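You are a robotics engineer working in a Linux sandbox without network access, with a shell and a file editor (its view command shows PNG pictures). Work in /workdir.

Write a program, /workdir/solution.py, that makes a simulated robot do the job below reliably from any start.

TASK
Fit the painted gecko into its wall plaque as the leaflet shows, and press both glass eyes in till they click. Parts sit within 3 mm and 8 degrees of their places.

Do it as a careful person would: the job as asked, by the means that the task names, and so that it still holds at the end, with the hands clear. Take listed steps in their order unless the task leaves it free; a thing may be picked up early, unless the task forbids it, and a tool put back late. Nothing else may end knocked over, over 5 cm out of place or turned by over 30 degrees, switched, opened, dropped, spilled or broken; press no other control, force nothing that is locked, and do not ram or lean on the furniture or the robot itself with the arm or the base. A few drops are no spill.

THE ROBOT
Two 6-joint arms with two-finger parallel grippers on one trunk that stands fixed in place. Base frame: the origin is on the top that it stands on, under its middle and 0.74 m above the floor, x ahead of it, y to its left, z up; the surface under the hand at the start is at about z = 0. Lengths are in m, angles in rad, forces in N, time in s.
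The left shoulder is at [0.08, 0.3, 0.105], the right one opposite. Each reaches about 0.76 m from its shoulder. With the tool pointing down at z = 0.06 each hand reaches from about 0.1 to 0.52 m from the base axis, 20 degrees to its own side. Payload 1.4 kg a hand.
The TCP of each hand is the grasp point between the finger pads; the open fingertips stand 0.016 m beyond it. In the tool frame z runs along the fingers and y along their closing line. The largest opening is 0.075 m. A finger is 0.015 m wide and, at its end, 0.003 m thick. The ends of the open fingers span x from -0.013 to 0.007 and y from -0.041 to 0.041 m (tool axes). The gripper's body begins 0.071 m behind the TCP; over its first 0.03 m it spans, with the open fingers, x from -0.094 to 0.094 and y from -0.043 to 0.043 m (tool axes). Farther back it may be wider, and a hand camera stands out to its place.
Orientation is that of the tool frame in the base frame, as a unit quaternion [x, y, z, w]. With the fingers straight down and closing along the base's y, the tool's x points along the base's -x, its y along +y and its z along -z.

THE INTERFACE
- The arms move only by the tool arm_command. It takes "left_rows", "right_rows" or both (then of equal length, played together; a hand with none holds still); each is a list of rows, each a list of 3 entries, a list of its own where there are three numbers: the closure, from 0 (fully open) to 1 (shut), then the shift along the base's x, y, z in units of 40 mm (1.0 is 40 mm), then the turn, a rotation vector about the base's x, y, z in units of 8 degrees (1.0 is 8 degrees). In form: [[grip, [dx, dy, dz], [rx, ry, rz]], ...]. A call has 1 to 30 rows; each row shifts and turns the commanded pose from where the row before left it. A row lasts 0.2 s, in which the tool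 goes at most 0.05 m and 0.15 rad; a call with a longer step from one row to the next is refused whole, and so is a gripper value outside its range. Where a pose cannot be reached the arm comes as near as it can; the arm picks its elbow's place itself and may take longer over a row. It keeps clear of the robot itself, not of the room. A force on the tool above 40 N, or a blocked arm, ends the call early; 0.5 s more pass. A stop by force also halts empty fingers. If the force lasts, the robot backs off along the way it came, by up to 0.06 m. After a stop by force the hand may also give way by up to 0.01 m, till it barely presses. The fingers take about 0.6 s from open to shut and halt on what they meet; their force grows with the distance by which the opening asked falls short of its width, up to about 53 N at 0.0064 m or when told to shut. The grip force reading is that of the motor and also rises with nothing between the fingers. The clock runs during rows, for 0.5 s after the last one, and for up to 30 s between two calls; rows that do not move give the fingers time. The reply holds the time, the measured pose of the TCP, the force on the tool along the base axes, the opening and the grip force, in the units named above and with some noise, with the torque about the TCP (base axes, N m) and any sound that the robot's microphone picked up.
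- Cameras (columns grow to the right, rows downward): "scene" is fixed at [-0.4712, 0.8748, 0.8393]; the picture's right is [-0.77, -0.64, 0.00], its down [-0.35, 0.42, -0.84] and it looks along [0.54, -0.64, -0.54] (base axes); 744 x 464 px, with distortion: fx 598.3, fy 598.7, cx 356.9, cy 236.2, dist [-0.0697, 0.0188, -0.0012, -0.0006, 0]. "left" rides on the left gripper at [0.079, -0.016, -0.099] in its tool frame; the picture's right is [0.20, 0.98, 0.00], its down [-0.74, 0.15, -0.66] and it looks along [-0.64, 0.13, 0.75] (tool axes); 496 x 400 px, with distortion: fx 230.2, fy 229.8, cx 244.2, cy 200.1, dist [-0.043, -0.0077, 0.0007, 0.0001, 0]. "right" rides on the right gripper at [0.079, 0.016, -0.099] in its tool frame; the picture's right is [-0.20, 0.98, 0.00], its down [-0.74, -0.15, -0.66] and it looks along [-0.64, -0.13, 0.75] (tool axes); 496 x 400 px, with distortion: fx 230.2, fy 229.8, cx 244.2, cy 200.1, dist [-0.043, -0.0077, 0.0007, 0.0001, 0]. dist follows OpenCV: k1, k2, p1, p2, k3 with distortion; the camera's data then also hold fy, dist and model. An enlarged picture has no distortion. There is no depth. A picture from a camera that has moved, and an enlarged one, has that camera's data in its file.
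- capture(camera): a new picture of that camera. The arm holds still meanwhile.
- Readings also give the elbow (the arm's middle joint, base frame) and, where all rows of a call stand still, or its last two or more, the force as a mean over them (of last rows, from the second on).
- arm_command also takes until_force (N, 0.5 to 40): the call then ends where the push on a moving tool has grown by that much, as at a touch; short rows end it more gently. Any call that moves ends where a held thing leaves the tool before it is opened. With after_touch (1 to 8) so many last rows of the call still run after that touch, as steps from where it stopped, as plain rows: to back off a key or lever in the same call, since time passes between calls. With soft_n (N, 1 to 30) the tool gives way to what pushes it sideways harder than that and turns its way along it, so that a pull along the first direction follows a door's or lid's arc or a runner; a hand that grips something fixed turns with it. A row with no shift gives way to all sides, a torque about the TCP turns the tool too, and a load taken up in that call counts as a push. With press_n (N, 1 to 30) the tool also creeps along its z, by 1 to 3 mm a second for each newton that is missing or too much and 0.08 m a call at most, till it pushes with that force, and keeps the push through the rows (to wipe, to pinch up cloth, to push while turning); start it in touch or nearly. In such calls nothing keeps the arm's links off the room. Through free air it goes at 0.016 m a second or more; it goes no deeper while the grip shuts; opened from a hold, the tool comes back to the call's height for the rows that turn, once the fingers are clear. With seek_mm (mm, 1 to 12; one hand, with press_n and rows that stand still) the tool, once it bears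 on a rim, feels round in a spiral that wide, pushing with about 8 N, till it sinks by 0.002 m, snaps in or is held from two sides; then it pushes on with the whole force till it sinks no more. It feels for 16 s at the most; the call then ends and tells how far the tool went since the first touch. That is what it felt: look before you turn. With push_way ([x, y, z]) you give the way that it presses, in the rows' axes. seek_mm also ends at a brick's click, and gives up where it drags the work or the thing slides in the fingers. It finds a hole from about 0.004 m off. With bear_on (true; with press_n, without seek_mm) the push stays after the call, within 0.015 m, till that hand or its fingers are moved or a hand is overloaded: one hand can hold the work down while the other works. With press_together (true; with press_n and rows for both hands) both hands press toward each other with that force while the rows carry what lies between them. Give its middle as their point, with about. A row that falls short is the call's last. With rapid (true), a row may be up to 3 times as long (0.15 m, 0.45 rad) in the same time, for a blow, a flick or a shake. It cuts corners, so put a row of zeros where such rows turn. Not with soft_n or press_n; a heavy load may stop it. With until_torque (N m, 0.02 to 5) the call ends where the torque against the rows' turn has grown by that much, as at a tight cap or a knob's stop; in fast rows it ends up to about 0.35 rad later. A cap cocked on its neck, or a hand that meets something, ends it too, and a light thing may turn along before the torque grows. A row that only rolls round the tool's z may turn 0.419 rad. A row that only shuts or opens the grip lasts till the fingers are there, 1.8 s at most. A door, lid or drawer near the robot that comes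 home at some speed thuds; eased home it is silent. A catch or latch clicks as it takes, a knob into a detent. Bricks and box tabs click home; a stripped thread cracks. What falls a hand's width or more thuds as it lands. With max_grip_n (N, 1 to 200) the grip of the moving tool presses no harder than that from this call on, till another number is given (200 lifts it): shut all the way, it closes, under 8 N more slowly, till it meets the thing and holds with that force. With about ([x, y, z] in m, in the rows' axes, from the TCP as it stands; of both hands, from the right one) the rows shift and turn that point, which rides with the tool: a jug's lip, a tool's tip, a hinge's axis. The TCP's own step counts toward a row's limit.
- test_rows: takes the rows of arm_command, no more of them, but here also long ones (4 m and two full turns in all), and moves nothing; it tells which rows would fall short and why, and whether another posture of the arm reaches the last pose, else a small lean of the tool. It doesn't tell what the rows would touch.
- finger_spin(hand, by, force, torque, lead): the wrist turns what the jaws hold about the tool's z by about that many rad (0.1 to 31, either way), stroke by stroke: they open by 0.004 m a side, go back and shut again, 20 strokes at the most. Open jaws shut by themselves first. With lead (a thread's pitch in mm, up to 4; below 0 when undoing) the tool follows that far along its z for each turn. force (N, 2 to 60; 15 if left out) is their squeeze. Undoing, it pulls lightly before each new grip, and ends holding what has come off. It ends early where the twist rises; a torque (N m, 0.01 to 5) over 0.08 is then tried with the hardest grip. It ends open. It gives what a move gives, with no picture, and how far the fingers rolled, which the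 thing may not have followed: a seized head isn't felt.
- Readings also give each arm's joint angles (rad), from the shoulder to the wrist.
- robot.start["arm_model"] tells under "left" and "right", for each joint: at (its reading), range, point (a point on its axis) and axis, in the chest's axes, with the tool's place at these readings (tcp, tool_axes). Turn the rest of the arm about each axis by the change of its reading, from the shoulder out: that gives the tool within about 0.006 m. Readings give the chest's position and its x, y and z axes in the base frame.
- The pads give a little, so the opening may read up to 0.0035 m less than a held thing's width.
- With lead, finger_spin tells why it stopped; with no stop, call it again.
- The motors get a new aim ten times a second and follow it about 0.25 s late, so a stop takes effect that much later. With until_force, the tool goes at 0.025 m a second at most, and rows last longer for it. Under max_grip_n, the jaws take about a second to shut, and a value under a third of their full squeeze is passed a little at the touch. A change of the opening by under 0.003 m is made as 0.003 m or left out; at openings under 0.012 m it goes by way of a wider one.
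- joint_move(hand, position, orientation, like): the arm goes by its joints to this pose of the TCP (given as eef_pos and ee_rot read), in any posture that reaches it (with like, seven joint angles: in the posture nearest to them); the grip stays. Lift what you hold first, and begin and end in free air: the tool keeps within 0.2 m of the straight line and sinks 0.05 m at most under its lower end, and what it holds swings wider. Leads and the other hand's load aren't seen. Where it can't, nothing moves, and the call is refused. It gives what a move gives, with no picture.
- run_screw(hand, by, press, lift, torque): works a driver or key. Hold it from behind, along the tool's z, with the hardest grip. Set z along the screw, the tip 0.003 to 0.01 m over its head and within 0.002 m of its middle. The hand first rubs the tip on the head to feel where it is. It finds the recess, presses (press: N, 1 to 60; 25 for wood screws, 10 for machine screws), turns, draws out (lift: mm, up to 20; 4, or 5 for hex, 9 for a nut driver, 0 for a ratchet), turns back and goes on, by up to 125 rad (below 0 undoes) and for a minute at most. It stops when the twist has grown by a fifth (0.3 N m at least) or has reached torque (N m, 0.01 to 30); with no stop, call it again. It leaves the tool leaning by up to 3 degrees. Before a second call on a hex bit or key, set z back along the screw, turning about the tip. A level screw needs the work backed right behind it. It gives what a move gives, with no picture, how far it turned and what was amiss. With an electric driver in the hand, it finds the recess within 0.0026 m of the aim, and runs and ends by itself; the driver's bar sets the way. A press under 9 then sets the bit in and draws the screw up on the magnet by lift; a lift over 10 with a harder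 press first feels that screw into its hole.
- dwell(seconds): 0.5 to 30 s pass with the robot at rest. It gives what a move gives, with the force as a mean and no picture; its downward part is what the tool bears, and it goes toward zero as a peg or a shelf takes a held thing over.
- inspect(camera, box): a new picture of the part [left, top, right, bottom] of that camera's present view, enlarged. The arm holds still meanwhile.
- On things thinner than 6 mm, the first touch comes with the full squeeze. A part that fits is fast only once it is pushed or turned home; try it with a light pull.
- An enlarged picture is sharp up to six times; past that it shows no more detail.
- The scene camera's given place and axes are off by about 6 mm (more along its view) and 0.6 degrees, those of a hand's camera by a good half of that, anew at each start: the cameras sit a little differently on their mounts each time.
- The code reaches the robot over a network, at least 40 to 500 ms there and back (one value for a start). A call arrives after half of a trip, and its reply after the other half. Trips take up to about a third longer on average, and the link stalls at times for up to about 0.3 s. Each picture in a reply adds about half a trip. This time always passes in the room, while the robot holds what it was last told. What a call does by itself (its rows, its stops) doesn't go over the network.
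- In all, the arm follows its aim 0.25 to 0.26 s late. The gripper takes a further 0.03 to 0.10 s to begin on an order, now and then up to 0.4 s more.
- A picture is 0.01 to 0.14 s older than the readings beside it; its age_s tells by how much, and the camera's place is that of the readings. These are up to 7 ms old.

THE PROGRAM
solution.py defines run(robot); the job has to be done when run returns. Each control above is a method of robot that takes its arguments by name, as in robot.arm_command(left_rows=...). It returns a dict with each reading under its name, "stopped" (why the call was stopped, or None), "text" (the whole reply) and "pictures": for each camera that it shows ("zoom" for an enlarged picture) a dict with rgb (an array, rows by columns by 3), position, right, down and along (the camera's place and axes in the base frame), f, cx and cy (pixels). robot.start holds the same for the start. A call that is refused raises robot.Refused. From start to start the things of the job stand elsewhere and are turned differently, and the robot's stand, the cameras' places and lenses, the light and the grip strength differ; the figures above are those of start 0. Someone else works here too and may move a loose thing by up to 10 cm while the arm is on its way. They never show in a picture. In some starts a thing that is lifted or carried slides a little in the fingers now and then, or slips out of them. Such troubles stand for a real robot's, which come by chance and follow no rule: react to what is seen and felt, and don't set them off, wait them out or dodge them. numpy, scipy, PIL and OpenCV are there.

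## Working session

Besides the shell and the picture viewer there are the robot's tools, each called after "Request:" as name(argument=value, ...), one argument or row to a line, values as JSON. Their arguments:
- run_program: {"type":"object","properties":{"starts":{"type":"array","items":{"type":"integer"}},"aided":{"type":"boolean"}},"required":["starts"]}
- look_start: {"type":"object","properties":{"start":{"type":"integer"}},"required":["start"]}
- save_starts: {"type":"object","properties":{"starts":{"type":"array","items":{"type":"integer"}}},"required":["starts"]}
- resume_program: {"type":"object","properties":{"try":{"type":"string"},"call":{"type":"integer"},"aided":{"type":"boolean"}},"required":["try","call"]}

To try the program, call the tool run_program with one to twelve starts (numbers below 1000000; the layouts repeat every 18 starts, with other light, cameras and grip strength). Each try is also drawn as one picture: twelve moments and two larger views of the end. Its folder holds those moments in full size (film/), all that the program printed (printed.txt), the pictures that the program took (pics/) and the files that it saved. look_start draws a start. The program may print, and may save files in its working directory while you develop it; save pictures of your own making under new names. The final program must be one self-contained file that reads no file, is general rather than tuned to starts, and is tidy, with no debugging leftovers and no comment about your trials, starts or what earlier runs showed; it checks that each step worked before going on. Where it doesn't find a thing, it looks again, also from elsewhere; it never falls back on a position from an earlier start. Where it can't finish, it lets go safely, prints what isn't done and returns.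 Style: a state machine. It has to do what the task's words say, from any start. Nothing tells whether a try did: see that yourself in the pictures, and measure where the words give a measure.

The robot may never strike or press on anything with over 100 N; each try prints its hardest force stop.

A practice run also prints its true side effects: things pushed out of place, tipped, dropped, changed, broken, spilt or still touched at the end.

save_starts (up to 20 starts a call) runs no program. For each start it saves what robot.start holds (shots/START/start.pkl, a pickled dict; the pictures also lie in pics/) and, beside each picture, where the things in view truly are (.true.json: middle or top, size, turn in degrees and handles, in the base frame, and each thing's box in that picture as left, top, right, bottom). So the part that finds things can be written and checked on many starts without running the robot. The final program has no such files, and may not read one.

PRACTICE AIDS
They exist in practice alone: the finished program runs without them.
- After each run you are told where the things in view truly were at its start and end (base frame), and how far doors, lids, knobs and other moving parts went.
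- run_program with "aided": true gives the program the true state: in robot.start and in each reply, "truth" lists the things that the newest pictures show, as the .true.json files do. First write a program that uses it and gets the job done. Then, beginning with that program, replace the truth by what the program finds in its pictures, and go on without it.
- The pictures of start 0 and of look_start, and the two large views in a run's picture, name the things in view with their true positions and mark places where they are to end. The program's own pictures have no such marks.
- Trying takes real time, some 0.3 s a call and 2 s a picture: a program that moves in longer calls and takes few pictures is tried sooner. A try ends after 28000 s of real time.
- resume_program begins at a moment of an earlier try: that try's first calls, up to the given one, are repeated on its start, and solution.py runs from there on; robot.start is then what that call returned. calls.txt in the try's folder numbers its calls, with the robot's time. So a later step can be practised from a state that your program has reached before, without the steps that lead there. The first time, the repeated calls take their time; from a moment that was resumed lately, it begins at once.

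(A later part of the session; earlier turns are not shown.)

```bash
cd /workdir && cat src/i_plan.py src/h_room.py
```

```text
# --------------------------------------------------------------------------------------
# Which hand takes a thing how, and where it can put it
# --------------------------------------------------------------------------------------

PAD = np.linspace(*np.linspace(FINGER[:2, 0], FINGER[:2, 3], 30, axis=1), 50).reshape(-1, 3)
GAPS = (0.001, 0.003, 0.005, 0.007, 0.009)  # between a pad and what it is about to take
LEANS = (-46, -36, -24, -12, 0, 12, 24)  # of the tool about the fingers' closing line, in degrees
STYLES = [(0, 0.0085), (0, 0.006)] + [(cant, 0.0075) for cant in (-24, -10, 10, 24)]  # cant and depth of a grip
DETOUR = 2.0  # the cost of setting a thing down on its way


@dataclass
class Grip:
    """The tool's pose in a thing's frame, and how awkward it is to carry and to fit it so."""
    tool: np.ndarray
    width: float
    cost: float
    fitting_cost: float = 0.0


@dataclass
class Move:
    """A hand takes a thing at the tool's pose pick and brings the thing to the pose goal."""
    cost: float
    hand: Hand
    grip: Grip
    goal: np.ndarray
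    final: bool
    pick: np.ndarray = None
    gap: float = 0.0


def pinch(lean, depth):
    """The tool's pose with the pads round the origin, reaching so far under it."""
    axes = DOWN @ rot_y(lean)
    pad = PAD @ axes.T
    low = pad[:, 2].min()
    return pose(axes, (-pad[pad[:, 2] < low + depth, 0].mean(), 0, -depth - low))


def crowding(part, tool, opening):
    """How far the fingers' sloping back edges reach into a wider stretch of the part itself."""
    points = apply(tool, np.vstack(fingers_at(np.linspace(*FINGER[:2, 3], 20), opening)))
    return np.minimum(depth_inside(part.outline, points[:, :2]), HALF - points[:, 2]).max()


def part_grips(part):
    """Across its sides; canted ones serve where the tool cannot stand square to a tilted part."""
    grips = []
    for rank, (x, y, angle, width) in enumerate(millimetres(GRIPS[part.name])):
        for flip, lean, (cant, depth) in itertools.product((-90, 90), LEANS, STYLES):
            sine, cosine = abs(np.sin(cant * DEG)), np.cos(cant * DEG)
            fingers = raised(pinch(lean * DEG, depth + 0.35 * width * sine), HALF)
            tool = flat_pose(x, y, 0, (1000 * angle + flip) * DEG) @ pose(rot_x(cant * DEG)) @ fingers
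            cost = 0.3 * ((lean + 4) / 20) ** 2 + 0.3 * rank + 0.6 * (depth < 0.008) + 9 * sine
            cost += np.interp(crowding(part, tool, width + 0.012), (-0.0015, 0.001), (0, 1.5)) * (cant == 0)
            flat = 6 * (lean < -40)  # the camera sees little then, but the arm reaches furthest
            if width * sine < 0.012:
                grips.append(Grip(tool, width * cosine + 2 * HALF * sine, cost + flat, 0.5 * rank + flat))
    return grips


def face_grips(part):
    """For a part that stands on its side: across its faces, at its highest point."""
    rim = apply(part.pose, at_height(part.rim, 0))
    top, facing = rim[rim[:, 2] > rim[:, 2].max() - 0.002], np.arctan2(*part.pose[1::-1, 2])
    top = top[norm(top - part.pose[:3, 3]).argmin()]
    return [Grip(inv(part.pose) @ flat_pose(*top, facing + flip * DEG) @ pinch(lean * DEG, 0.01), 2 * HALF,
                 0.3 * (lean / 20) ** 2, np.inf) for flip in (-90, 90) for lean in (-24, -12, 0, 12)]


def nearly_lying(part):
    """The pose on the table from which a part that stands on its side falls face up."""
    normal = part.pose[:3, 2]
    T = pose(swing(normal, unit(unit(normal * (1, 1, 0)) + 1.4 * UP)) @ part.pose[:3, :3])
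    return raised(T, -apply(T, part.corners)[:, 2].min())


def eye_grips(eye):
    """From above when it stands; when it lies, from any side, or so aslant that it can be stood up."""
    def lying(skew, lean):
        return inv(Eye.resting) @ flat_pose(-0.004, 0, 0.009, skew * DEG) @ pinch(lean * DEG, 0.008)

    width = 2 * EYE_RADIUS
    grips = [Grip(raised(pinch(lean * DEG, 0.005), 0.0073), width, 0.3 * (lean / 20) ** 2) for lean in LEANS[2:-1]]
    for skew, lean in itertools.product(range(0, 360, 30), LEANS):
        span = apply(inv(lying(skew, lean)), Eye.corners)[:, 1]
        tool = lying(skew, lean) @ pose(position=(0, (span.min() + span.max()) / 2, 0))
        grips.append(Grip(tool, np.ptp(span), 0.3 * (lean / 24) ** 2 + 2 * abs(np.sin(skew * DEG)), np.inf))
    for lean in (31, 34, 37, 40, -43, -46, -49):
        tool = lying(180 * (lean > 0), lean)
        tool = raised(tool, -0.0025 - apply(tool, PAD)[:, 2].min())
        grips.append(Grip(tool, width, float(lean < 0), np.inf if eye.propped else 0))
    return grips


def toppling_grips():
    """For an eye that rests on its pupil: from above, leaning so that it can be tipped over."""
    return [Grip(pose(DOWN) @ raised(pinch(lean * DEG, 0.008), -0.0015), 2 * EYE_RADIUS, 0, np.inf)
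            for lean in (0, 12, 24)]


class Planner:
    """Weighs the ways to bring one thing to one of its seats, or else nearer to that."""

    def __init__(self, world, thing, seats):
        self.world, self.thing, self.seats = world, thing, seats
        self.terrain = Terrain(world, without=thing)
        if isinstance(thing, Eye) and tilt_of(thing.pose) > UPENDED:
            self.grips, self.resting = toppling_grips(), thing.toppling
        elif isinstance(thing, Eye):
            self.grips, self.resting = eye_grips(thing), thing.resting
        elif thing.on_edge():
            self.grips, self.resting = face_grips(thing), nearly_lying(thing)
        else:
            self.grips, self.resting = part_grips(thing), thing.resting

    def stance(self, hand, tools, grip):
        """The cost of the tool's poses for the arm and for the gripper's body."""
        leeway = np.minimum(hand.leeway(tools), hand.leeway(raised(tools, HOVER)))
        costs = np.where(leeway > 0.03, 0.03 / np.maximum(leeway - 0.02, 0.01), np.inf)
        within = np.isfinite(costs)
        if not within.any():
            return costs
        room = self.terrain.headroom(self.terrain.wide, tools[within], HOUSING)
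        costs[within] += np.interp(room, (0.003, 0.006, 0.012, 0.04), (2, 0.8, 0.25, 0.07), left=np.inf)
        clearance = np.min([hand.clearance(raised(tools[within], z), grip.width + 0.014) for z in (0, HOVER)], 0)
        costs[within] += np.interp(clearance, (-0.015, -0.005, 0.005, 0.025), (20, 7, 2, 0), left=np.inf)
        for failed_hand, tool, cost in self.world.setbacks:
            if failed_hand is hand:
                costs[(norm(tools[:, :3, 3] - tool[:3, 3]) < 0.02) & (norm(rotvec(inv(tool) @ tools)) < 0.15)] += cost
        return costs

    def gap(self, tools, width):
        """How far the fingers can open beside a thing at each of the tool's poses."""
        free = [self.terrain.headroom(self.terrain.exact, tools, finger_points(width + 2 * gap)) > -0.002
                for gap in GAPS]
        return np.r_[0, GAPS][np.cumprod(free, 0).sum(0)]

    def fitting(self, hand, grip):
        """The cost of the best seat with a grip, and that seat."""
        if not len(self.seats) or np.isinf(grip.fitting_cost):
            return np.inf, None
        tools = self.seats @ grip.tool
        costs = self.stance(hand, tools, grip) + grip.fitting_cost
        stretch = norm(tools[:, :3, 3] - hand.base)  # a long arm is unsteady
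        costs += np.interp(stretch, (0.4, 0.47, 0.54), (0, 0.8, 4))
        if np.isfinite(costs).any():
            costs += np.interp(self.gap(raised(tools, 0.003), grip.width), (0, 0.001, 0.005), (6, 1.5, 0))
        return costs.min(), self.seats[costs.argmin()]

    @cached_property
    def stops(self):
        """Poses for the thing on free, level ground, and the cost of the way on from each."""
        terrain, margin = self.terrain, np.ones((31, 31), np.uint8)
        spots = at_height(grid(np.arange(0.14, 0.53, 0.02), np.arange(-0.54, 0.55, 0.02)), 0)
        spots[:, 2] = terrain.ground[terrain.cells(spots)]
        uneven = cv2.dilate(terrain.exact, margin) > cv2.erode(terrain.ground, margin) + 0.001
        free = depth_inside(PLAQUE_OUTLINE, apply(inv(self.world.plaque.pose), spots)[:, :2]) < 0
        for hand in self.world.hands:
            free &= norm(spots - hand.base) > 0.19
        stops = (pose(position=spots[free])[:, None] @ yaws(18) @ self.resting).reshape(-1, 4, 4)
        for point in self.thing.cloud[::len(self.thing.cloud) // 100]:
            stops = stops[~uneven[terrain.cells(apply(stops, point[None])[:, 0])]]
        onward = np.full(len(stops), 8.0) + 10 * norm(stops[:, :2, 3] - self.world.plaque.pose[:2, 3])
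        for hand in self.world.hands:
            grips = [(self.fitting(hand, grip)[0] + grip.cost, grip) for grip in self.grips if grip.cost < 2]
            for cost, grip in sorted(grips, key=lambda pair: pair[0])[:6]:
                if np.isfinite(cost):
                    onward = np.minimum(onward, cost + self.stance(hand, stops @ grip.tool, grip))
        return stops, onward

    def stopping(self, hand, grip):
        """The cost of the best stop with a grip, and that stop."""
        stops, onward = self.stops
        costs = DETOUR + onward + self.stance(hand, stops @ grip.tool, grip)
        costs += norm(stops[:, :2, 3] - self.thing.pose[:2, 3])
        return (costs.min(), stops[costs.argmin()]) if len(stops) else (np.inf, None)

    def onward(self, hand, grip, may_stop=True):
        cost, goal = self.fitting(hand, grip)
        move = Move(cost, hand, grip, goal, True)
        if may_stop and cost > DETOUR + 1:
            cost, goal = self.stopping(hand, grip)
            move = min(move, Move(cost, hand, grip, goal, False), key=lambda move: move.cost)
        return move

    def picks(self):
        """The ways to take the thing where it is, the easiest first."""
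        picks = []
        for hand, grip in itertools.product(self.world.hands, self.grips):
            tools = self.thing.alike() @ grip.tool
            costs = self.stance(hand, tools, grip) + grip.cost
            if np.isfinite(costs).any():
                gaps = self.gap(tools, grip.width)
                costs += np.interp(gaps, (0, 0.001, 0.003, 0.005, 0.009), (9, 5, 2, 0.6, 0))
                costs += 0.3 * norm(rotvec(inv(hand.tool()) @ tools)).clip(0, 0.5)
                best = costs.argmin()
                picks.append((costs[best], hand, grip, tools[best], np.clip(gaps[best] - 0.002, 0.0025, 0.007)))
        return sorted((pick for pick in picks if np.isfinite(pick[0])), key=lambda pick: pick[0])

    def touchdown(self, hand, seat):
        """The shift from an eye's seat to a spot on the head's top at which the fingers have most room."""
        head = self.world.head
        shifts = at_height(0.0065 * circle(16), 0)
        inside = depth_inside(head.outline, apply(inv(head.pose), seat[:3, 3] + shifts)[:, :2])
        room = self.terrain.headroom(self.terrain.exact, shifted(seat @ inv(hand.hold), shifts),
                                     finger_points(hand.width() + 0.004))
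        return shifts[(room + np.minimum(inside, 0.006)).argmax()]

    def pressing(self):
        """The hand and the tool's pose for pushing on a seated eye with the shut fingertips."""
        axes = DOWN @ rot_y(np.array([5, -7]) * DEG)
        tips = pose(axes, EYE_TOP * UP - axes @ FINGERTIP)
        tools = (self.thing.pose @ yaws(24)[:, None] @ tips).reshape(-1, 4, 4)
        costs = np.array([self.stance(hand, tools, Grip(tips, 0, 0)) + np.tile([0, 0.5], 24)
                          + 0.1 * np.nan_to_num(norm(hand.joints_for(tools) - hand.joints()))
                          for hand in self.world.hands])
        which, best = np.unravel_index(costs.argmin(), costs.shape)
        return self.world.hands[which], tools[best]

    def plan(self):
        """The best move, or None."""
        picks, moves = self.picks(), []
        for may_stop, options in ((False, picks), (True, picks[:12])):
            for cost, hand, grip, tool, gap in options:
                if all(move.cost > cost + may_stop * (DETOUR + 1) for move in moves):
                    move = self.onward(hand, grip, may_stop)
                    move.cost, move.pick, move.gap = move.cost + cost, tool, gap
                    moves.append(move)
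        return min((move for move in moves if np.isfinite(move.cost)), key=lambda move: move.cost, default=None)


# --------------------------------------------------------------------------------------
# The room above the table, and ways through it
# --------------------------------------------------------------------------------------

MAP_CORNER, MAP_SIZE, MAP_CELL = np.array([-0.3, -0.95]), np.array([1200, 1900]), 0.001
HOVER = 0.045  # how far over a thing's place a hand arrives and leaves


class Terrain:
    """Maps of heights: the ground, and what is on it, exactly and with a safety margin."""

    def __init__(self, world, without=None):
        self.exact = np.zeros(MAP_SIZE[::-1], np.float32)
        for board in world.boards:
            self.block(board, BOARD_OUTLINE, BOARD)
        if world.plaque.pose is not None:
            self.block(world.plaque.pose, PLAQUE_OUTLINE, 2 * HALF)
            self.block(world.plaque.pose, RECESS, BOARD)
        self.ground = self.exact.copy()
        for point in world.holders:
            self.block(pose(position=point), HOLDER_RADIUS * circle(16), HOLDER_TOP)
        for point in world.suspects:
            self.block(pose(position=point), 0.03 * circle(16), 0.035)
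        for thing in world.things():
            rides_along = without is world.head and thing in world.eyes and thing.seat is not None
            if thing is not without and thing.pose is not None and not rides_along:
                cloud = apply(thing.pose, thing.cloud)
                np.maximum.at(self.exact, self.cells(cloud), cloud[:, 2])
        if world.leaflet is not None:
            for z in np.arange(0, LEAFLET_HEIGHT, 0.005):
                depth = LEAFLET_DEPTH - z * LEAFLET_LEAN
                outline = rectangle(depth, LEAFLET_WIDTH + 0.02) + (LEAFLET_DEPTH - depth / 2, 0)
                self.block(world.leaflet, outline, z + 0.005)
        self.wide = cv2.dilate(self.exact, np.ones((23, 23), np.uint8))
        self.exact = cv2.dilate(self.exact, np.ones((3, 3), np.uint8))

    def block(self, T, outline, height):
        corners = (apply(T, at_height(outline, 0))[:, :2] - MAP_CORNER) / MAP_CELL
        cv2.fillPoly(self.exact, [np.rint(corners).astype(np.int32)], float(height))

    @staticmethod
    def cells(points):
        index = np.clip((points[..., :2] - MAP_CORNER) / MAP_CELL + 0.5, 0, MAP_SIZE - 1).astype(np.int32)
        return index[..., 1], index[..., 0]

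    def headroom(self, heights, tools, points):
        """How far points that ride with the tool stay over a map, for each of the tool's poses."""
        placed = apply(tools, points)
        return (placed[..., 2] - heights[self.cells(placed)]).min(-1)

    def routes(self, hand, goal):
        """Yield lists of joint angles to sweep through so that hand and load keep clear."""
        points = np.r_[finger_points(hand.width())[::3], HOUSING, hand.load()]
        start, shares = hand.joints(), np.linspace(0, 1, 50)

        def clear(first, last):
            tools = hand.true_pose(np.linspace(first, last, len(shares)))
            for room in (self.headroom(self.wide, tools, points), hand.clearance(tools, hand.opening)):
                needed = np.full(len(shares), 0.015)
                if first is start:
                    needed = np.minimum(needed, room[0] - 0.002 + 0.05 * shares)
                if last is goal:
                    needed = np.minimum(needed, room[-1] - 0.002 + 0.05 * shares[::-1])
                if (room < needed).any():
                    return False
            return True

        if clear(start, goal):
            yield [goal]
        random = np.random.default_rng(0)
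        vias = np.linspace(start, goal, 300) + random.normal(0, 1, (300, 6)) * random.uniform(0.05, 0.5, (300, 1))
        vias = vias[hand.leeway(hand.true_pose(vias)) > 0.03]
        vias = vias[((vias > JOINT_LOW) & (vias < JOINT_HIGH)).all(1)]
        vias = vias[np.argsort(norm(vias - (start + goal) / 2))]
        outward = [via for via in vias if clear(start, via)]
        inward = [via for via in vias if clear(via, goal)]
        while outward and inward:
            pairs = sorted(itertools.product(outward[:25], inward[:25]), key=lambda pair: norm(pair[0] - pair[1]))
            yield from itertools.islice(([first, last, goal] for first, last in pairs if clear(first, last)), 1)
            outward, inward = outward[10:], inward[10:]

    def viewpoints(self, hand, point, distance, room=0.02):
        """The tool's poses from which its camera sees a point aslant, over the fingers."""
        axes = (yaws(24)[:, None, :3, :3] @ DOWN @ rot_y(np.array([0, -12, -24, -36]) * DEG)).reshape(-1, 3, 3)
        spot = hand.mount[:3, 3] + distance * unit(np.array([-0.47, 0, 1]))
        tools = pose(axes, point - axes @ spot)
        points = np.r_[finger_points(WIDEST)[::3], HOUSING]
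        margins = at_height(room * circle(8), 0)[:, None]
        clear = self.headroom(self.wide, shifted(tools, margins), points).min(0) > room
        return tools[clear & (hand.leeway(tools) > 0.06) & (hand.clearance(tools, WIDEST) > 0.015)]


def spread_out(hand, tools, count):
    """Of the tool's poses the nearest to the present one, then those that differ most."""
    joints = hand.joints_for(tools)
    chosen = [norm(joints - hand.joints()).argmin()] if len(tools) else []
    while len(chosen) < min(count, len(tools)):
        chosen.append(norm(joints[:, None] - joints[chosen]).min(1).argmax())
    return list(tools[chosen])
```

```bash
cd /workdir && cat src/g_hand.py
```

```text
# --------------------------------------------------------------------------------------
# A hand: its arm's geometry, its camera and its moves
# --------------------------------------------------------------------------------------

# The joints: base yaw, shoulder, elbow, wrist pitch, wrist yaw, roll
JOINT_LOW = np.array([-2.4, -1.53, 0.04, -1.535, -1.53, -2.059])
JOINT_HIGH = np.array([2.4, 2.05, 3.05, 1.535, 1.53, 2.059])
SHOULDER = (0.02, 0.105)  # out from the base's axis, and up
UPPER_ARM, FOREARM, CRANK, WRIST = 0.264, np.hypot(0.245, 0.06), np.arctan2(0.06, 0.245), 0.074
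STIFFNESS = np.array([80, 80, 80, 10, 10, 10])  # N m/rad
WRIST_TO_TCP = np.array([0.044, 0, 0.1662])
MOUNTS = {"left": twist([0.079, -0.0165, -0.0995, -0.5994, -0.4884, 1.304]),
          "right": twist([0.079, 0.0164, -0.0994, -0.5146, -0.6327, 1.6905])}
WIDEST = 0.075
PUSHES = (5, 9, 13, 17, 21, 25, 29, 33)  # N

# A finger's cross-sections from tip to root, in the tool's frame with y from its pad
FINGER = millimetres("""
    7,0,16 7,2.8,16 -6.6,2.8,14.8 -6.6,0,14.8
    7,0,-10.7 7,7.6,-10.7 -23,4,-10.7 -23,0,-10.7
    7,0,-58 7,28,-58 -55,24,-58 -55,0,-58""").reshape(3, 4, 3)
FINGERTIP = np.array([0, 0, 0.0154])
HOUSING = np.r_[grid(np.linspace(-0.094, 0.01, 6), np.linspace(-0.043, 0.043, 5), (-0.054, -0.1)),
                grid((0.066, 0.092), (-0.03, 0, 0.03), (-0.087, -0.112)),
                at_height(0.055 * circle(12) - (0.044, 0), -0.14),
                at_height(0.06 * circle(12) - (0.044, 0), -0.2)]

# What the robot keeps apart: the left gripper as balls (middle, radius) in the tool's frame, and
# boxes (middle, half size) for its stand in the base frame and for the upper arm from the shoulder
BALLS = millimetres("-28,-25,-72,64 -37,22,-81,67 -79,-41,-98,45 66,-17,-130,42")
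STAND = millimetres("0,300,0,77,84,63 0,-300,0,77,84,63 0,0,0,63,300,0 0,0,0,5,5,999")
UPPER_ARM_BOX = millimetres("0,0,130,36,5,125")[0]


def outside_box(points, box):
    beyond = abs(points - box[:3]) - box[3:]
    return norm(np.maximum(beyond, 0)) + np.minimum(beyond.max(-1), 0)


def fingers_at(points, opening):
    """A finger's points for both fingers at an opening."""
    return [(points + (0, opening / 2, 0)) * (1, side, 1) for side in (1, -1)]


def finger_points(opening):
    tip, knee, root = FINGER
    sections = [tip + share * (knee - tip) for share in (0, 0.15, 0.3, 0.6)]
    sections += [knee + share * (root - knee) for share in (0, 0.3, 0.6, 1)]
    rows = [np.linspace(section[:2], section[:1:-1], 5) for section in sections]
    return np.vstack(fingers_at(np.reshape(rows, (-1, 3)), opening))


class Link:
    """The robot, with its latest readings."""

    def __init__(self, robot):
        self.robot, self.readings = robot, robot.start
        self.clicked = False  # whether something has been heard to snap home

    def act(self, **arguments):
        """Make a move. False if it is refused."""
        try:
            self.readings = self.robot.arm_command(**arguments)
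        except self.robot.Refused as refusal:  # DEV
            note("REFUSED", refusal, loud=True)  # DEV
            return False  # DEV
        except self.robot.Refused:
            return False
        self.clicked |= bool(re.search(r"heard:.*(snap|click)", self.readings["text"]))
        return True

    def allows(self, rows):
        try:
            return "fall short" not in self.robot.test_rows(**rows)["text"]
        except self.robot.Refused:
            return False

    def picture(self, camera, box=None):
        if box is None:
            return View(self.robot.capture(camera=camera)["pictures"][camera])
        return View(self.robot.inspect(camera=camera, box=box)["pictures"]["zoom"])

    def close_up(self, camera, lens, points, margin):
        """An enlarged picture round points in the camera's frame, or None if they are outside."""
        pixels = lens.pixels(points)
        if not (points[:, 2] > 0.02).all() or not ((pixels > 0) & (pixels < lens.size)).all(1).any():
            return None
        low, high = pixels.min(0), pixels.max(0)
        span = high - low + 2 * margin * lens.focal[0] / points[:, 2].mean()
        half = lens.size / 2 * np.clip((span / lens.size).max(), 1 / 6, 0.9)
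        middle = np.clip((low + high) / 2, half, lens.size - half)
        return self.picture(camera, [int(value) for value in np.r_[middle - half, middle + half]])


class Scene:
    """The fixed camera."""

    accuracy = 0.006

    def __init__(self, link, hands):
        self.link, self.hands = link, hands
        self.lens = View(link.readings["pictures"]["scene"])
        self.pose = self.lens.pose

    def locate(self, view):
        view.pose = self.pose

    def look(self, points=None, margin=0.02):
        """A picture with the arms masked; enlarged round points in the base frame, if given."""
        back = inv(self.pose)
        view = None if points is None else self.link.close_up("scene", self.lens, apply(back, points), margin)
        view = view or self.link.picture("scene")
        view.camera = self
        self.locate(view)
        for hand in self.hands:
            joints, tool = hand.chain(hand.joints())
            for ends in itertools.pairwise([hand.base] + joints):
                view.fill_hull(view.hidden, apply(back, np.vstack([end + 0.035 * CUBE for end in ends])))
            view.fill_hull(view.hidden, apply(back @ tool, np.r_[HOUSING, finger_points(WIDEST)]))
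        return view


class Hand:
    """Poses here are true ones: the readings with the errors found in the joints taken out."""

    accuracy = 0.0012

    def __init__(self, link, name):
        self.link, self.name = link, name
        self.side = 1 if name == "left" else -1
        self.base = np.array([0.06, 0.3 * self.side, 0])
        self.parking = pose(rot_z(1.3 * self.side) @ rot_y(-0.3) @ DOWN, (0.14, 0.62 * self.side, 0.15))
        self.lens = View(link.readings["pictures"][name])
        self.mount = MOUNTS[name]
        self.errors = np.zeros(18)  # of the six joints, then of the tool's pose and the base's
        self.aim = self.reading()
        self.adrift = False  # whether a stop or a press has left the aim in doubt
        self.opening = WIDEST
        self.held, self.hold = None, None  # a thing, and its pose in the tool's frame

    # Geometry

    def chain(self, joints):
        """The shoulder, elbow and wrist, and the tool's pose, for joint angles."""
        yaw, shoulder, elbow, pitch, wrist_yaw, roll = np.moveaxis(joints, -1, 0)
        swivel, pitch = rot_z(yaw), shoulder + elbow + pitch - np.pi
        points = [self.base + swivel @ (SHOULDER[0], 0, SHOULDER[1])]
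        for length, angle in ((UPPER_ARM, shoulder), (FOREARM, shoulder + elbow - CRANK), (-WRIST, pitch)):
            points.append(points[-1] + swivel @ rot_y(angle) @ (length * UP))
        axes = swivel @ rot_y(pitch) @ rot_x(wrist_yaw) @ rot_z(roll) @ DOWN
        return points, pose(axes, points[-1] + axes @ WRIST_TO_TCP)

    def solve(self, T):
        """The joint angles for tool poses; NaN where they are out of reach."""
        x, y, z = np.moveaxis(apply(T, -WRIST_TO_TCP[None])[..., 0, :] - self.base, -1, 0)
        yaw = np.arctan2(y, x)
        axes = rot_z(-yaw) @ T[..., :3, :3] @ DOWN
        pitch = np.arctan2(axes[..., 0, 2], axes[..., 2, 2])
        out = np.hypot(x, y) - SHOULDER[0] + WRIST * np.sin(pitch)
        up = z - SHOULDER[1] + WRIST * np.cos(pitch)
        cosine = (out ** 2 + up ** 2 - UPPER_ARM ** 2 - FOREARM ** 2) / (2 * UPPER_ARM * FOREARM)
        bend = np.arccos(np.where(abs(cosine) <= 1, cosine, np.nan))
        shoulder = np.arctan2(out, up) - np.arctan2(FOREARM * np.sin(bend), UPPER_ARM + FOREARM * cosine)
        return np.stack([yaw, shoulder, bend + CRANK, pitch + np.pi - shoulder - bend - CRANK,
                         -np.arcsin(np.clip(axes[..., 1, 2], -1, 1)),
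                         np.arctan2(axes[..., 1, 0], axes[..., 1, 1])], -1)

    def footing(self, errors):
        return pose(position=self.base) @ twist(errors[12:]) @ pose(position=-self.base)

    def true_pose(self, joints, errors=None):
        errors = self.errors if errors is None else errors
        return self.footing(errors) @ self.chain(joints + errors[:6])[1] @ twist(errors[6:12])

    def joints_for(self, T):
        return self.solve(inv(self.footing(self.errors)) @ T @ inv(twist(self.errors[6:12]))) - self.errors[:6]

    def leeway(self, T):
        """How far the joints stay from their limits and from a stretched arm at poses."""
        joints = self.joints_for(T)
        room = np.minimum(joints - JOINT_LOW, JOINT_HIGH - joints).min(-1)
        return np.nan_to_num(np.minimum(room, (joints[..., 2] - CRANK - 0.2) / 2), nan=-1)

    def clearance(self, tools, opening):
        """Roughly how far the gripper and its load stay from the robot's stand and upper arm."""
        load = self.load()[::5]
        middles = np.vstack([BALLS[:, :3] * (1, self.side, 1), *fingers_at(millimetres("-4,5,-22"), opening), load])
        radii = np.r_[BALLS[:, 3], 0.034, 0.034, np.zeros(len(load))]
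        joints = self.joints_for(tools)
        upper_arm = pose(rot_z(joints[..., 0]) @ rot_y(joints[..., 1]), self.chain(joints)[0][0])
        gaps = [outside_box(apply(tools, middles), box) for box in STAND]
        gaps.append(outside_box(apply(inv(upper_arm) @ tools, middles), UPPER_ARM_BOX))
        return (np.min(gaps, 0) - radii).min(-1)

    # Readings

    def read(self, name):
        return self.link.readings[f"{self.name}_{name}"]

    def reading(self):
        """The tool's pose as the motors tell it."""
        q, side = self.read("joint angles"), self.side
        joints = np.array([-side * q[0], q[1], q[3], q[4], side * (q[5] - np.pi / 2), side * q[6]])
        return pose(self.chain(joints)[1][:3, :3], self.read("eef_pos"))

    def joints(self):
        return self.solve(self.reading())

    def tool(self):
        return self.true_pose(self.joints())

    def lag(self):
        return (self.aim - self.reading())[:3, 3]

    def width(self):
        return self.read("width")

    def empty(self):
        return self.width() < 0.004

    def load(self):
        return apply(self.hold, self.held.corners) if self.held else np.zeros((0, 3))

    # The camera

    def locate(self, view):
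        view.pose = self.true_pose(view.joints) @ self.mount

    def look(self, points=None, margin=0.02):
        """A picture with the gripper masked; enlarged round points in the base frame, if given."""
        back = inv(self.tool() @ self.mount)
        view = None if points is None else self.link.close_up(self.name, self.lens, apply(back, points), margin)
        view = view or self.link.picture(self.name)
        view.camera, view.joints = self, self.joints()
        self.locate(view)
        tool = inv(self.mount)
        for finger in fingers_at(FINGER, self.width()):
            for piece in (finger[:2], finger[1:]):
                view.fill_hull(view.hidden, apply(tool, piece.reshape(-1, 3)))
        view.fill_hull(view.hidden, apply(tool, grid((-0.09, 0.012), (-0.062, 0.062), (-0.06, -0.11))))
        size = 2 * int(0.006 * view.focal[0] + 0.5) + 1
        view.hidden = cv2.dilate(view.hidden, np.ones((size, size), np.uint8))
        return view

    def find_mount(self):
        """Measure where the camera sits from the outlines of the open fingers."""
        outline = millimetres("-19,0,-6 -6.6,0,14.8 7,0,16 7,2.8,16 6.8,7.6,-10.7 6.7,12,-21")
        inward = np.array([(0, 1, 0), (0, 1, 0), (0, 0, -1), (0, -1, 0), (0, -1, 0)])
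        shares = np.linspace(0.1, 0.9, 10)[:, None, None]
        points = np.vstack(fingers_at((outline[:-1] + shares * np.diff(outline, axis=0)).reshape(-1, 3), WIDEST))
        tangents, normals = (np.vstack(fingers_at(np.tile(vectors, (10, 1)), 0))
                             for vectors in (unit(np.diff(outline, axis=0)), inward))
        guess = inv(MOUNTS[self.name])
        view = self.link.close_up(self.name, self.lens, apply(guess, points), 0.012)
        dark = -np.clip(blur(view.rgb.max(2), 0.6), 50, 170)
        edges = Edges(points, tangents, normals, dark, 20, 1.0)
        poses = np.vstack([slid_poses(raised(guess, depth), 0.014, 0.001, axes=np.eye(3))
                           for depth in np.arange(-0.021, 0.022, 0.003)])
        probes = np.r_[points + 0.001 * normals, points - 0.003 * normals]
        start = poses[score_poses(view, blur(dark, 3), poses, probes, np.repeat([1, -1], len(points))).argmax()]
        fit = fit_edges(view, lambda M: [edges], start, (0.004, 0.003, 0.002, 0.001, 0.001), guess,
                        (0.005, 0.005, 0.008) + (0.002,) * 3)
        if fit.share > 0.7:
            self.mount = inv(fit.M)
        return fit.share > 0.7

    # Moves

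    def rows(self, aims):
        """The rows that lead through poses as the motors read them."""
        closure = float(np.clip(1 - self.opening / WIDEST, 0, 1))
        return {f"{self.name}_rows": [[closure, ((aim - last)[:3, 3] / 0.04).tolist(),
                                       (rotvec(aim @ inv(last)) / (8 * DEG)).tolist()]
                                      for last, aim in itertools.pairwise([self.aim, *aims])]}

    def send(self, aims, **options):
        """Command poses, one a row. False if the arm was held up."""
        for first in range(0, len(aims), 30):
            if not self.link.act(**self.rows(aims[first:first + 30]), **options):
                return False
            reply, self.aim = self.link.readings, aims[first:first + 30][-1]
            held_up = reply["stopped"] or "out of reach" in reply["text"]
            if held_up or "press_n" in options:
                self.aim, self.adrift = self.reading(), True
            if held_up:
                note("held up", self.name, reply["stopped"], reply["text"][:150].replace("\n", " | "))  # DEV
                return False
        return True

    def line(self, aim, step):
        """The rows of a straight move from the present aim."""
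        distance, angle = apart(self.aim, aim)
        shares = np.linspace(0, 1, int(max(distance / step, angle / min(8 * step, 0.12))) + 2)[1:]
        turn, shift = rotvec(aim @ inv(self.aim)), (aim - self.aim)[:3, 3]
        return [pose(rot(share * turn) @ self.aim[:3, :3], self.aim[:3, 3] + share * shift) for share in shares]

    def aim_for(self, T):
        return self.chain(self.joints_for(T))[1]

    def move(self, T, step=0.012, **options):
        """Go straight to a pose."""
        aim = self.aim_for(T)
        return np.isfinite(aim).all() and self.send(self.line(aim, step) + [aim], **options)

    def nudge(self, shift, turn=(0, 0, 0), step=0.012, **options):
        """Shift and turn the aim from where it is."""
        aim = pose(rot(turn) @ self.aim[:3, :3], self.aim[:3, 3] + shift)
        return self.send(self.line(aim, step) + [aim], **options)

    def settle(self, T, tolerance=0.001, tries=5):
        """Work off the joints' lag at a pose; give the distance that is left."""
        for attempt in range(tries + 1):
            tool = self.tool()
            error = T[:3, 3] - tool[:3, 3]
            if norm(error) < tolerance or attempt == tries or norm(self.lag()) > 0.012:
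                return norm(error)
            self.nudge(0.8 * error, 0.5 * rotvec(T @ inv(tool)))

    def tap(self, shift, turn, aside=0):
        """Lift and come down on a corrected aim. A slight rocking frees joints that stick."""
        aim = pose(rot(turn) @ self.aim[:3, :3], self.aim[:3, 3] + shift)
        outward = unit((aim[:3, 3] - self.base) * (1, 1, 0))
        rocking = rot(2 * DEG * outward + DEG * np.cross(UP, outward))
        lifted = pose(rocking @ aim[:3, :3], aim[:3, 3] + 0.011 * UP + aside)
        return self.send(self.line(lifted, 0.04) + [lifted, raised(aim, 0.007), raised(aim, 0.004), aim])

    def wiggle(self, radius):
        """Take the aim once round a level circle and back to where it is."""
        return self.send([shifted(self.aim, spot) for spot in at_height(radius * circle(6), 0)] + [self.aim] * 2)

    def bent(self, aim, force):
        """The aim at which the soft joints, staying where another has them, exert a force."""
        joints = self.solve(aim)
        tips = apply(self.chain(joints + 1e-5 * np.eye(6))[1], FINGERTIP[None])[:, 0]
        return self.chain(joints + (tips - apply(aim, FINGERTIP)) / 1e-5 @ force / STIFFNESS)[1]

    def push_home(self, way, give):
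        """Push ever harder along a way till something snaps. Stop if the fingertips give more (m/N)."""
        touch, demand, force, start = self.aim, np.zeros(3), np.zeros(3), None
        for level in PUSHES:
            demand += level * way - force
            aim = self.bent(touch, demand)
            if not self.send(self.line(aim, 0.004) + [aim] * 3):
                break
            force = (level * way - np.array(self.read("mean force"))) / 2
            tip = apply(self.tool(), FINGERTIP)
            start = tip if start is None else start
            note("pushed", level, demand, "F", self.read("mean force"), "tip", (tip - start) * 1e3, "turn", rotvec(self.reading() @ inv(touch)) / DEG, self.link.clicked)  # DEV
            if self.link.clicked or norm(tip - start) > 0.002 + give * level:
                break
        self.send(self.line(touch, 0.008))

    def press(self, force, rows=6, **options):
        """Creep straight down till the tool pushes with a force."""
        self.send([self.aim] * rows, press_n=force, push_way=[0, 0, -1], **options)

    def rise(self, height=0.045):
        """Go straight up, or as far as the arm can."""
        for share in (1, 0.7, 0.4):
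            if self.leeway(raised(self.tool(), share * height)) > 0.01:
                self.nudge(share * height * UP)
                break
        if self.adrift:
            self.aim, self.adrift = self.reading(), False

    def may_sweep(self, corners):
        """Whether the robot finds its own body clear of a way through a list of joint angles."""
        legs = [np.linspace(start, end, 30 // len(corners) + 1)[1:]
                for start, end in itertools.pairwise([self.solve(self.aim)] + list(corners))]
        return np.isfinite(legs).all() and self.link.allows(self.rows(self.chain(np.vstack(legs))[1]))

    def sweep(self, corners):
        """Move the joints evenly through a list of joint angles, resting at each."""
        aims = []
        for start, end in itertools.pairwise([self.solve(self.aim)] + list(corners)):
            path = self.chain(np.linspace(start, end, 400))[1]
            moved = norm(np.diff(path[:, :3, 3], axis=0)) / 0.035
            turned = norm(rotvec(path[1:] @ inv(path[:-1]))) / 0.135
            rows = np.cumsum(np.maximum(moved, turned))
            marks = np.linspace(0, rows[-1], int(rows[-1]) + 2)[1:-1]
            aims += list(path[np.searchsorted(rows, marks)]) + [path[-1]] * 2
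        arrived = self.send(aims)
        if norm(self.lag()) > 0.006:  # in free air that much is no friction, but an error in the aim
            note("resync", self.name, self.lag() * 1e3)  # DEV
            self.aim = shifted(self.aim, -self.lag())
        return arrived

    def open_to(self, opening, **options):
        self.opening = min(opening, WIDEST)
        self.send([self.aim] * 2, **options)


class Calibration:
    """Finds the arms' errors from how the hands see the unmoved plaque and parts that lie flat."""

    spread = np.tile(np.repeat([0.04, 0.003, 0.008, 0.003, 0.015], [6, 3, 3, 3, 3]), 2)
    plaque_weights = 1 / np.repeat([0.0005, 0.003], 3)
    part_weights = np.array([0, 0, 1 / 0.0008, 1 / 0.012, 1 / 0.012, 0])

    def __init__(self, hands, plaque):
        self.hands, self.plaque = hands, plaque
        self.sightings = {hand: [] for hand in hands}

    def add(self, view, M, flat=None):
        """Take in a sighting of the plaque, or of a part that must have a flat pose."""
        self.sightings[view.camera].append((view.joints, M, pose() if flat is None else flat, flat is None))
        start = np.r_[self.plaque[:2, 3], yaw_of(self.plaque), self.hands[0].errors, self.hands[1].errors]
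        x = least_squares(self.misfit, start, x_scale=0.01, loss="soft_l1", f_scale=2, max_nfev=20).x
        note("calibrate before", self.misfit(start)[36:].std(), "after", self.misfit(x)[36:].std())  # DEV
        self.plaque = flat_pose(x[0], x[1], HALF, x[2])
        self.hands[0].errors, self.hands[1].errors = x[3:].reshape(2, -1)
        view.camera.locate(view)

    def misfit(self, x):
        misfits = [x[3:] / self.spread]
        for hand, errors in zip(self.hands, x[3:].reshape(2, -1)):
            if self.sightings[hand]:
                joints, M, known, is_plaque = map(np.array, zip(*self.sightings[hand]))
                known[is_plaque] = flat_pose(x[0], x[1], HALF, x[2])
                off = untwist(inv(known) @ hand.true_pose(joints, errors) @ hand.mount @ M)
                misfits.append((off * np.where(is_plaque[:, None], self.plaque_weights, self.part_weights)).ravel())
        return np.concatenate(misfits)
```

```bash
cd /workdir && cat src/a_geom.py; cut -c1-150 src/b_shapes.py | head -60; sed -n 100,132p src/b_shapes.py | cut -c1-150
```

```text
"""Fit the painted gecko into its wall plaque and press both glass eyes in."""

import copy
import itertools
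import re
from collections import Counter
from dataclasses import dataclass
from enum import Enum, auto
from functools import cached_property

import cv2
import numpy as np
from scipy import ndimage
from scipy.optimize import least_squares
from scipy.spatial import KDTree
from scipy.spatial.transform import Rotation


# --------------------------------------------------------------------------------------
# Poses are 4 x 4 matrices, or stacks of them
# --------------------------------------------------------------------------------------

UP = np.array([0.0, 0.0, 1.0])
DOWN = np.diag([-1.0, 1.0, -1.0])  # the tool's axes with the fingers straight down
DEG = np.pi / 180


def pose(rotation=np.eye(3), position=(0, 0, 0)):
    stack = np.broadcast_shapes(np.shape(rotation)[:-2], np.shape(position)[:-1])
    result = np.zeros(stack + (4, 4))
    result[..., :3, :3], result[..., :3, 3], result[..., 3, 3] = rotation, position, 1
    return result


def rot(vector):
    return cv2.Rodrigues(np.asarray(vector, float))[0]


def rot_about(axis, angle):
    i, j = (axis + 1) % 3, (axis + 2) % 3
    result = np.zeros(np.shape(angle) + (3, 3))
    result[..., axis, axis] = 1
    result[..., i, i] = result[..., j, j] = np.cos(angle)
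    result[..., j, i], result[..., i, j] = np.sin(angle), -np.sin(angle)
    return result


def rot_x(angle):
    return rot_about(0, angle)


def rot_y(angle):
    return rot_about(1, angle)


def rot_z(angle):
    return rot_about(2, angle)


def rotvec(T):
    return Rotation.from_matrix(T[..., :3, :3]).as_rotvec()


def inv(T):
    back = np.swapaxes(T[..., :3, :3], -1, -2)
    return pose(back, -(back @ T[..., :3, 3:])[..., 0])


def apply(T, points):
    """Points moved by one pose, or a list of points moved by each of a stack of poses."""
    origin = T[:3, 3] if T.ndim == 2 else T[..., None, :3, 3]
    return np.asarray(points) @ np.swapaxes(T[..., :3, :3], -1, -2) + origin


def twist(x):
    """The pose that a shift x[:3] and a rotation vector x[3:] make."""
    return pose(rot(x[3:6]), x[:3])


def untwist(T):
    return np.concatenate([T[..., :3, 3], rotvec(T)], -1)


def shifted(T, shift):
    return pose(T[..., :3, :3], T[..., :3, 3] + shift)


def raised(T, height):
    return shifted(T, height * UP)


def flat_pose(x, y, z, yaw):
    return pose(rot_z(yaw), (x, y, z))


def levelled(T):
    return pose(rot_z(yaw_of(T)), T[:3, 3])


def yaw_of(T):
    return np.arctan2(T[..., 1, 0] - T[..., 0, 1], T[..., 0, 0] + T[..., 1, 1])


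def tilt_of(T):
    return np.arccos(np.clip(T[..., 2, 2], -1, 1))


def apart(A, B):
    """The distance and the angle between two poses."""
    return norm(A[:3, 3] - B[:3, 3]), norm(rotvec(inv(A) @ B))


def norm(vectors):
    return np.linalg.norm(vectors, axis=-1)


def unit(vectors):
    return vectors / (norm(vectors)[..., None] + 1e-12)


def swing(start, end):
    """The smallest rotation that turns one unit vector onto another."""
    axis = np.cross(start, end)
    return rot(unit(axis) * np.arctan2(norm(axis), np.dot(start, end)))


def at_height(points, z):
    return np.c_[points, np.full(len(points), z)]


def grid(*axes):
    return np.array(list(itertools.product(*axes)), float)


CUBE = grid(*[(-1, 1)] * 3)


def circle(count):
    angles = np.arange(count) * 2 * np.pi / count
    return np.c_[np.cos(angles), np.sin(angles)]


def rectangle(length, width):
    return np.array([[1, 1], [-1, 1], [-1, -1], [1, -1]]) * (length / 2, width / 2)


def along_outline(polygon, spacing):
    """Evenly spread points on a counter-clockwise polygon, and their outward normals."""
    sides = np.roll(polygon, -1, 0) - polygon
    ends = np.cumsum(norm(sides))
    stations = np.arange(spacing / 2, ends[-1], spacing)
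    side = np.searchsorted(ends, stations)
    tangents = unit(sides[side])
    points = polygon[side] + sides[side] - tangents * (ends[side] - stations)[:, None]
    return points, np.c_[tangents[:, 1], -tangents[:, 0]]


def depth_inside(polygon, points):
    """How far points lie inside a polygon; below zero outside."""
    contour = polygon.astype(np.float32)
    return np.array([cv2.pointPolygonTest(contour, (float(x), float(y)), True) for x, y in points])


def filled(polygon, spacing):
    """A grid of points that covers a polygon."""
    points = grid(*map(np.arange, polygon.min(0), polygon.max(0), (spacing, spacing)))
    return points[depth_inside(polygon, points) >= 0]


def yaws(count):
    return pose(rot_z(np.arange(count) * 2 * np.pi / count))

# --------------------------------------------------------------------------------------
# The kit's shapes, in mm. The plaque's frame has its origin in the plaque's middle, the
# gecko's head towards -x and z up. A part's frame has the same axes once it is fitted.
# --------------------------------------------------------------------------------------

def millimetres(text):
    return np.array([row.split(",") for row in text.split()], float) / 1000


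RECESS = millimetres("""
    121.68,-27.71 120.64,-25.57 109.73,-7.94 104.5,-1.71 84.19,13.79 82.44,15.02 80.32,15.79
    54.63,22.78 50.42,23.66 20.22,21.39 16.46,21.64 10.21,21.55 9.12,21.84 1.97,40.3 2.12,40.79
    19.42,51.38 20.21,50.96 26.1,46.05 28.37,45.53 30.62,46.17 31.95,47.48 36,57.26 37.49,59.99
    37.37,61.92 35.57,64.53 31.07,73.05 29.41,74.87 27.78,75.36 25.86,75.41 15.89,76.8 14.82,76.73
    13.1,76.18 11.59,74.69 10.87,72.34 12.32,64.44 11.97,63.8 -12.08,51.14 -13.81,49.76
    -14.95,48.41 -15.95,45.99 -15.87,41.83 -10.26,21.76 -10.54,21.28 -26.27,20.59 -47.89,19.17
    -48.02,19.96 -44.54,40.1 -44.84,42.23 -45.77,44.36 -48.65,47.06 -64.67,60.23 -64.92,60.99
    -62.14,68.42 -62.18,70.69 -63.41,72.72 -65.73,73.8 -79.44,74.49 -81.53,73.18 -88.1,64.94
    -89.32,63.84 -90.33,61.9 -87.58,48.97 -87.14,47.79 -85.7,45.95 -84.19,45.28 -82.66,45.2
    -81.55,45.46 -75.3,49.03 -74.11,49.55 -60.74,37.59 -60.75,36.76 -65.56,17.86 -67.78,17.53
    -79.72,16.43 -81.87,17.72 -91.77,23.91 -96.7,25.95 -109.14,27.28 -113.83,27.66 -118.32,26.95
    -122.5,25.26 -136.36,17.64 -137.9,16.47 -139.43,14.65 -140.48,12.35 -140.45,7.95 -139.46,5.56
    -138.35,4.08 -126.48,-6.18 -122.93,-8.92 -118.06,-10.89 -107.65,-13.79 -102.25,-14.53
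    -96.77,-13.84 -84.56,-10.97 -71.16,-17.15 -71.02,-17.77 -77.42,-33.03 -77.84,-33.72
    -97.62,-39.74 -102.71,-32.54 -104.02,-31.91 -106.08,-31.57 -108.2,-32.26 -109.39,-33.46
    -116.83,-42.8 -117.42,-44.77 -117.43,-46 -114.31,-57.68 -113.32,-59.4 -110.83,-61.16
    -99.99,-65.39 -97.09,-65.19 -95.05,-63.15 -94.59,-61.95 -94.01,-54.01 -93.64,-53.55
    -70.62,-47.42 -68.23,-46.6 -67.19,-45.76 -65.75,-44.12 -59,-30.73 -56.36,-24.93 -55.59,-23.58
    -54.49,-22.61 -25.28,-24.54 -19.24,-23.82 -7.32,-19.4 -6.9,-19.61 -6.85,-20.04 -8.21,-37.87
    -7.42,-41.22 -6.73,-42.67 -4.3,-44.83 -2.41,-45.79 22.35,-56.4 22.69,-56.79 21.84,-65.14
    22.52,-66.95 23.82,-68.35 25.4,-69.01 27.56,-69.03 39.39,-66.57 40.35,-66.02 41.8,-64.62
    45.22,-56.62 46.9,-53.4 47.44,-51.61 47.1,-49.67 45.59,-47.74 40.6,-38.07 38.36,-36.84
    37.21,-36.71 35.31,-37.24 34.64,-37.7 29.13,-43.11 28.62,-43.35 9.58,-33.83 8.99,-33.32
    8.93,-32.69 11.79,-16.13 12.66,-11.47 26.77,-4.84 50.35,0.22 61.36,-1.53 74.06,-3.6
    94.51,-16.47 105.55,-32.29 105.48,-33.85 104.59,-43.86 102.78,-45.4 96.35,-50.24 95.53,-50.51
    79.86,-48.2 76.62,-49 74.72,-50.41 73.26,-53.13 73.15,-56.16 73.8,-58.06 74.86,-59.69
    77.55,-61.47 95.79,-64.84 99.92,-64.84 101.69,-63.95 117.13,-53.46 118.55,-51.62 119.27,-49.43
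    121.66,-32.13""")

# name: (place in the plaque, outline, painted dots as x, y, radius), in the leaflet's order
SHAPES = {
    "body": ("-29.77,-1.52", """
        61.47,8.98 60.87,12.7 59.33,15.96 57.36,18.49 54.97,20.36 50.78,22.08 44.41,22.38
        28.58,22.38 -1.18,21.03 -17.66,19.77 -25.5,19.4 -47.79,17.42 -51.62,16.82 -54.16,15.74
        -56.89,13.88 -59.57,10.63 -61.34,6.52 -61.68,2.77 -61.23,0.06 -59.93,-3.34 -57.82,-6.17
        -55.7,-7.93 -53.52,-9.14 -31.2,-19.16 -29.38,-19.77 -24.06,-20.34 5.45,-22.22 10.78,-21.31
        32.8,-13.33 54.43,-3.37 57.55,-1.06 59.84,2.02 61.06,5.39""", """
        30.25,15.94,2.42 48.29,14.6,2.42 -6.3,13.33,3.31 3.53,12.84,2.19 -25.63,11.95,2.02
        13.15,10.37,2.93 -45.35,9.77,2.92 56.72,9.9,1.89 22.88,6.87,2.83 -33.94,5.4,2.93
        45.02,2.03,1.69 12.78,0.71,1.71 31.91,-0.03,1.98 -14.86,-3.2,2.32 -24.87,-3.53,2.06
        -51.1,-4.92,2.15 -40.08,-5.18,2.06 3.19,-8.56,2.14 28.05,-9.78,3.06 -29.85,-11.68,3.12
        17.02,-10.32,1.7 -20.32,-15.87,2.36 8.74,-18.29,1.84"""),
    "head": ("-111.43,6.35", """
        -27.64,7.06 -28.29,5.22 -28.3,2.13 -27.25,-0.39 -25.63,-2.23 -16.28,-10.45 -11.2,-14.54
        -5.94,-16.63 2.98,-19.12 8.94,-20.09 14.54,-19.43 22.17,-17.46 23.2,-16.62 23.13,-15.59
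        20.32,-11.87 18.9,-8.11 18.4,-4.6 18.65,-1.76 19.8,1.87 21.84,5.17 23.41,6.7 27.46,9.26
        28.01,10.15 28.02,11.02 26.76,12 19.24,16.85 14.48,18.8 -1.59,20.59 -6.58,19.94
        -11.26,18.02 -24.97,10.1 -26.44,8.85""", """
        -9.66,11.92,2.31 10.43,11.87,2.16 20.56,9.63,2.28 -22.42,5.68,3.18 14.37,1.65,2.01
        12.38,-22 13.11,-22.27 16.51,-25.14 18.66,-25.35 20.71,-24.46 21.76,-22.96 21.96,-20.7
        19.91,-16.58 19.76,-15.94 20.4,-15.3 24.85,-14.24 26.18,-13.23 26.83,-12.02 26.72,-9.62
        25.41,-7.89 20.35,-6.85 19.56,-6.05 19.71,-5.16 21.39,-1.08 21.4,-0.29 20.77,1.43
        19.18,2.61 16.77,2.66 15.49,1.88 10.36,-3.29 9.74,-3.69 8.78,-3.7 -10.44,6.05 -11,6.59
        -11.44,7.65 -8.56,24.47 -8.37,25.99 -9.03,27.02 -11.12,26.4""", """
        -20.02,14.61,2.8 -22.02,2.18,2.19 -13.18,-3.12,2.25 15.3,-6.01,1.96 3.96,-7.02,3.01
        10.58,-16.73,1.91"""),
    "right hind leg": ("10.24,48.77", """
        18.77,25.08 16.98,25.68 14.94,25.3 11.43,21.95 10.52,21.61 7.47,26.25 6.23,26.91 4.24,26.91
        2.46,25.9 1.57,23.64 3.05,15.68 3.02,15.16 2.26,14.4 -21.89,1.57 -23.48,0.39 -25.19,-2.63
        -25.19,-6.88 -20.63,-22.33 -19.21,-26.64 -13.31,-26.6 -4.14,-26.26 -2.88,-25.73
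        -3.11,-24.57 -9.09,-8.74 -8.01,-7.33 -3.26,-4.09 -2.64,-3.49 8.89,3.55 9.68,3.32 15.92,-1.8
        17.88,-2.31 19.83,-1.76 21.15,-0.54 21.63,1.3 21.16,3.13 19.3,6.47 19.91,7.29 23.65,8.35
        24.98,9.12 26.07,10.74 25.94,12.88 25.04,14.42 23.66,15.26 19.33,15.82 18.41,16.35
        20.32,21.6 19.96,23.67""", """
        12.1,16.86,3.1 15.57,5.13,1.83 -2.07,2.28,3.06 -16.01,0.03,2.47 -17.96,-13.38,3.41
        -7.66,-22.72,1.91"""),
}
SOCKETS = millimetres("0.42,11.95,8 0.24,-8.98,8")  # the eyes' holes, in the head's frame

# Where each part has parallel walls: x, y, the closing line's angle in degrees, the width
GRIPS = {
    "body": "2,-0.4,90,43.7 -19,-0.5,90,41.2 21.8,3.1,102,40.6",
    "head": "3.2,0.8,80,39.3 -4.1,0.6,172,49.3",
    "thick tail": "0.1,5.1,78,20.4 22.9,-5.3,56,18 -20.9,7.7,96,23",
    "curled tail": "-12.5,-19,80,12.5 14.7,-2.9,172,15 9.6,16.7,35,15.5 5.2,-16.4,125,15.5",
    "left front leg": "1.6,-2,106,13.4 20.5,13.5,155,14",
    "right front leg": "5.1,2.9,50,13.3 13,-20,168,15",
    "left hind leg": "-3.6,-5.2,64,14 -17.5,18,172,15.5",
    "right hind leg": "-2.5,4.3,120,13.9 -13,-20.5,18,15.7",
}
HALF = 0.008  # half the thickness of the plaque and of a part
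BOARD = 0.010  # the height of the boards, and of the recess's floor
```

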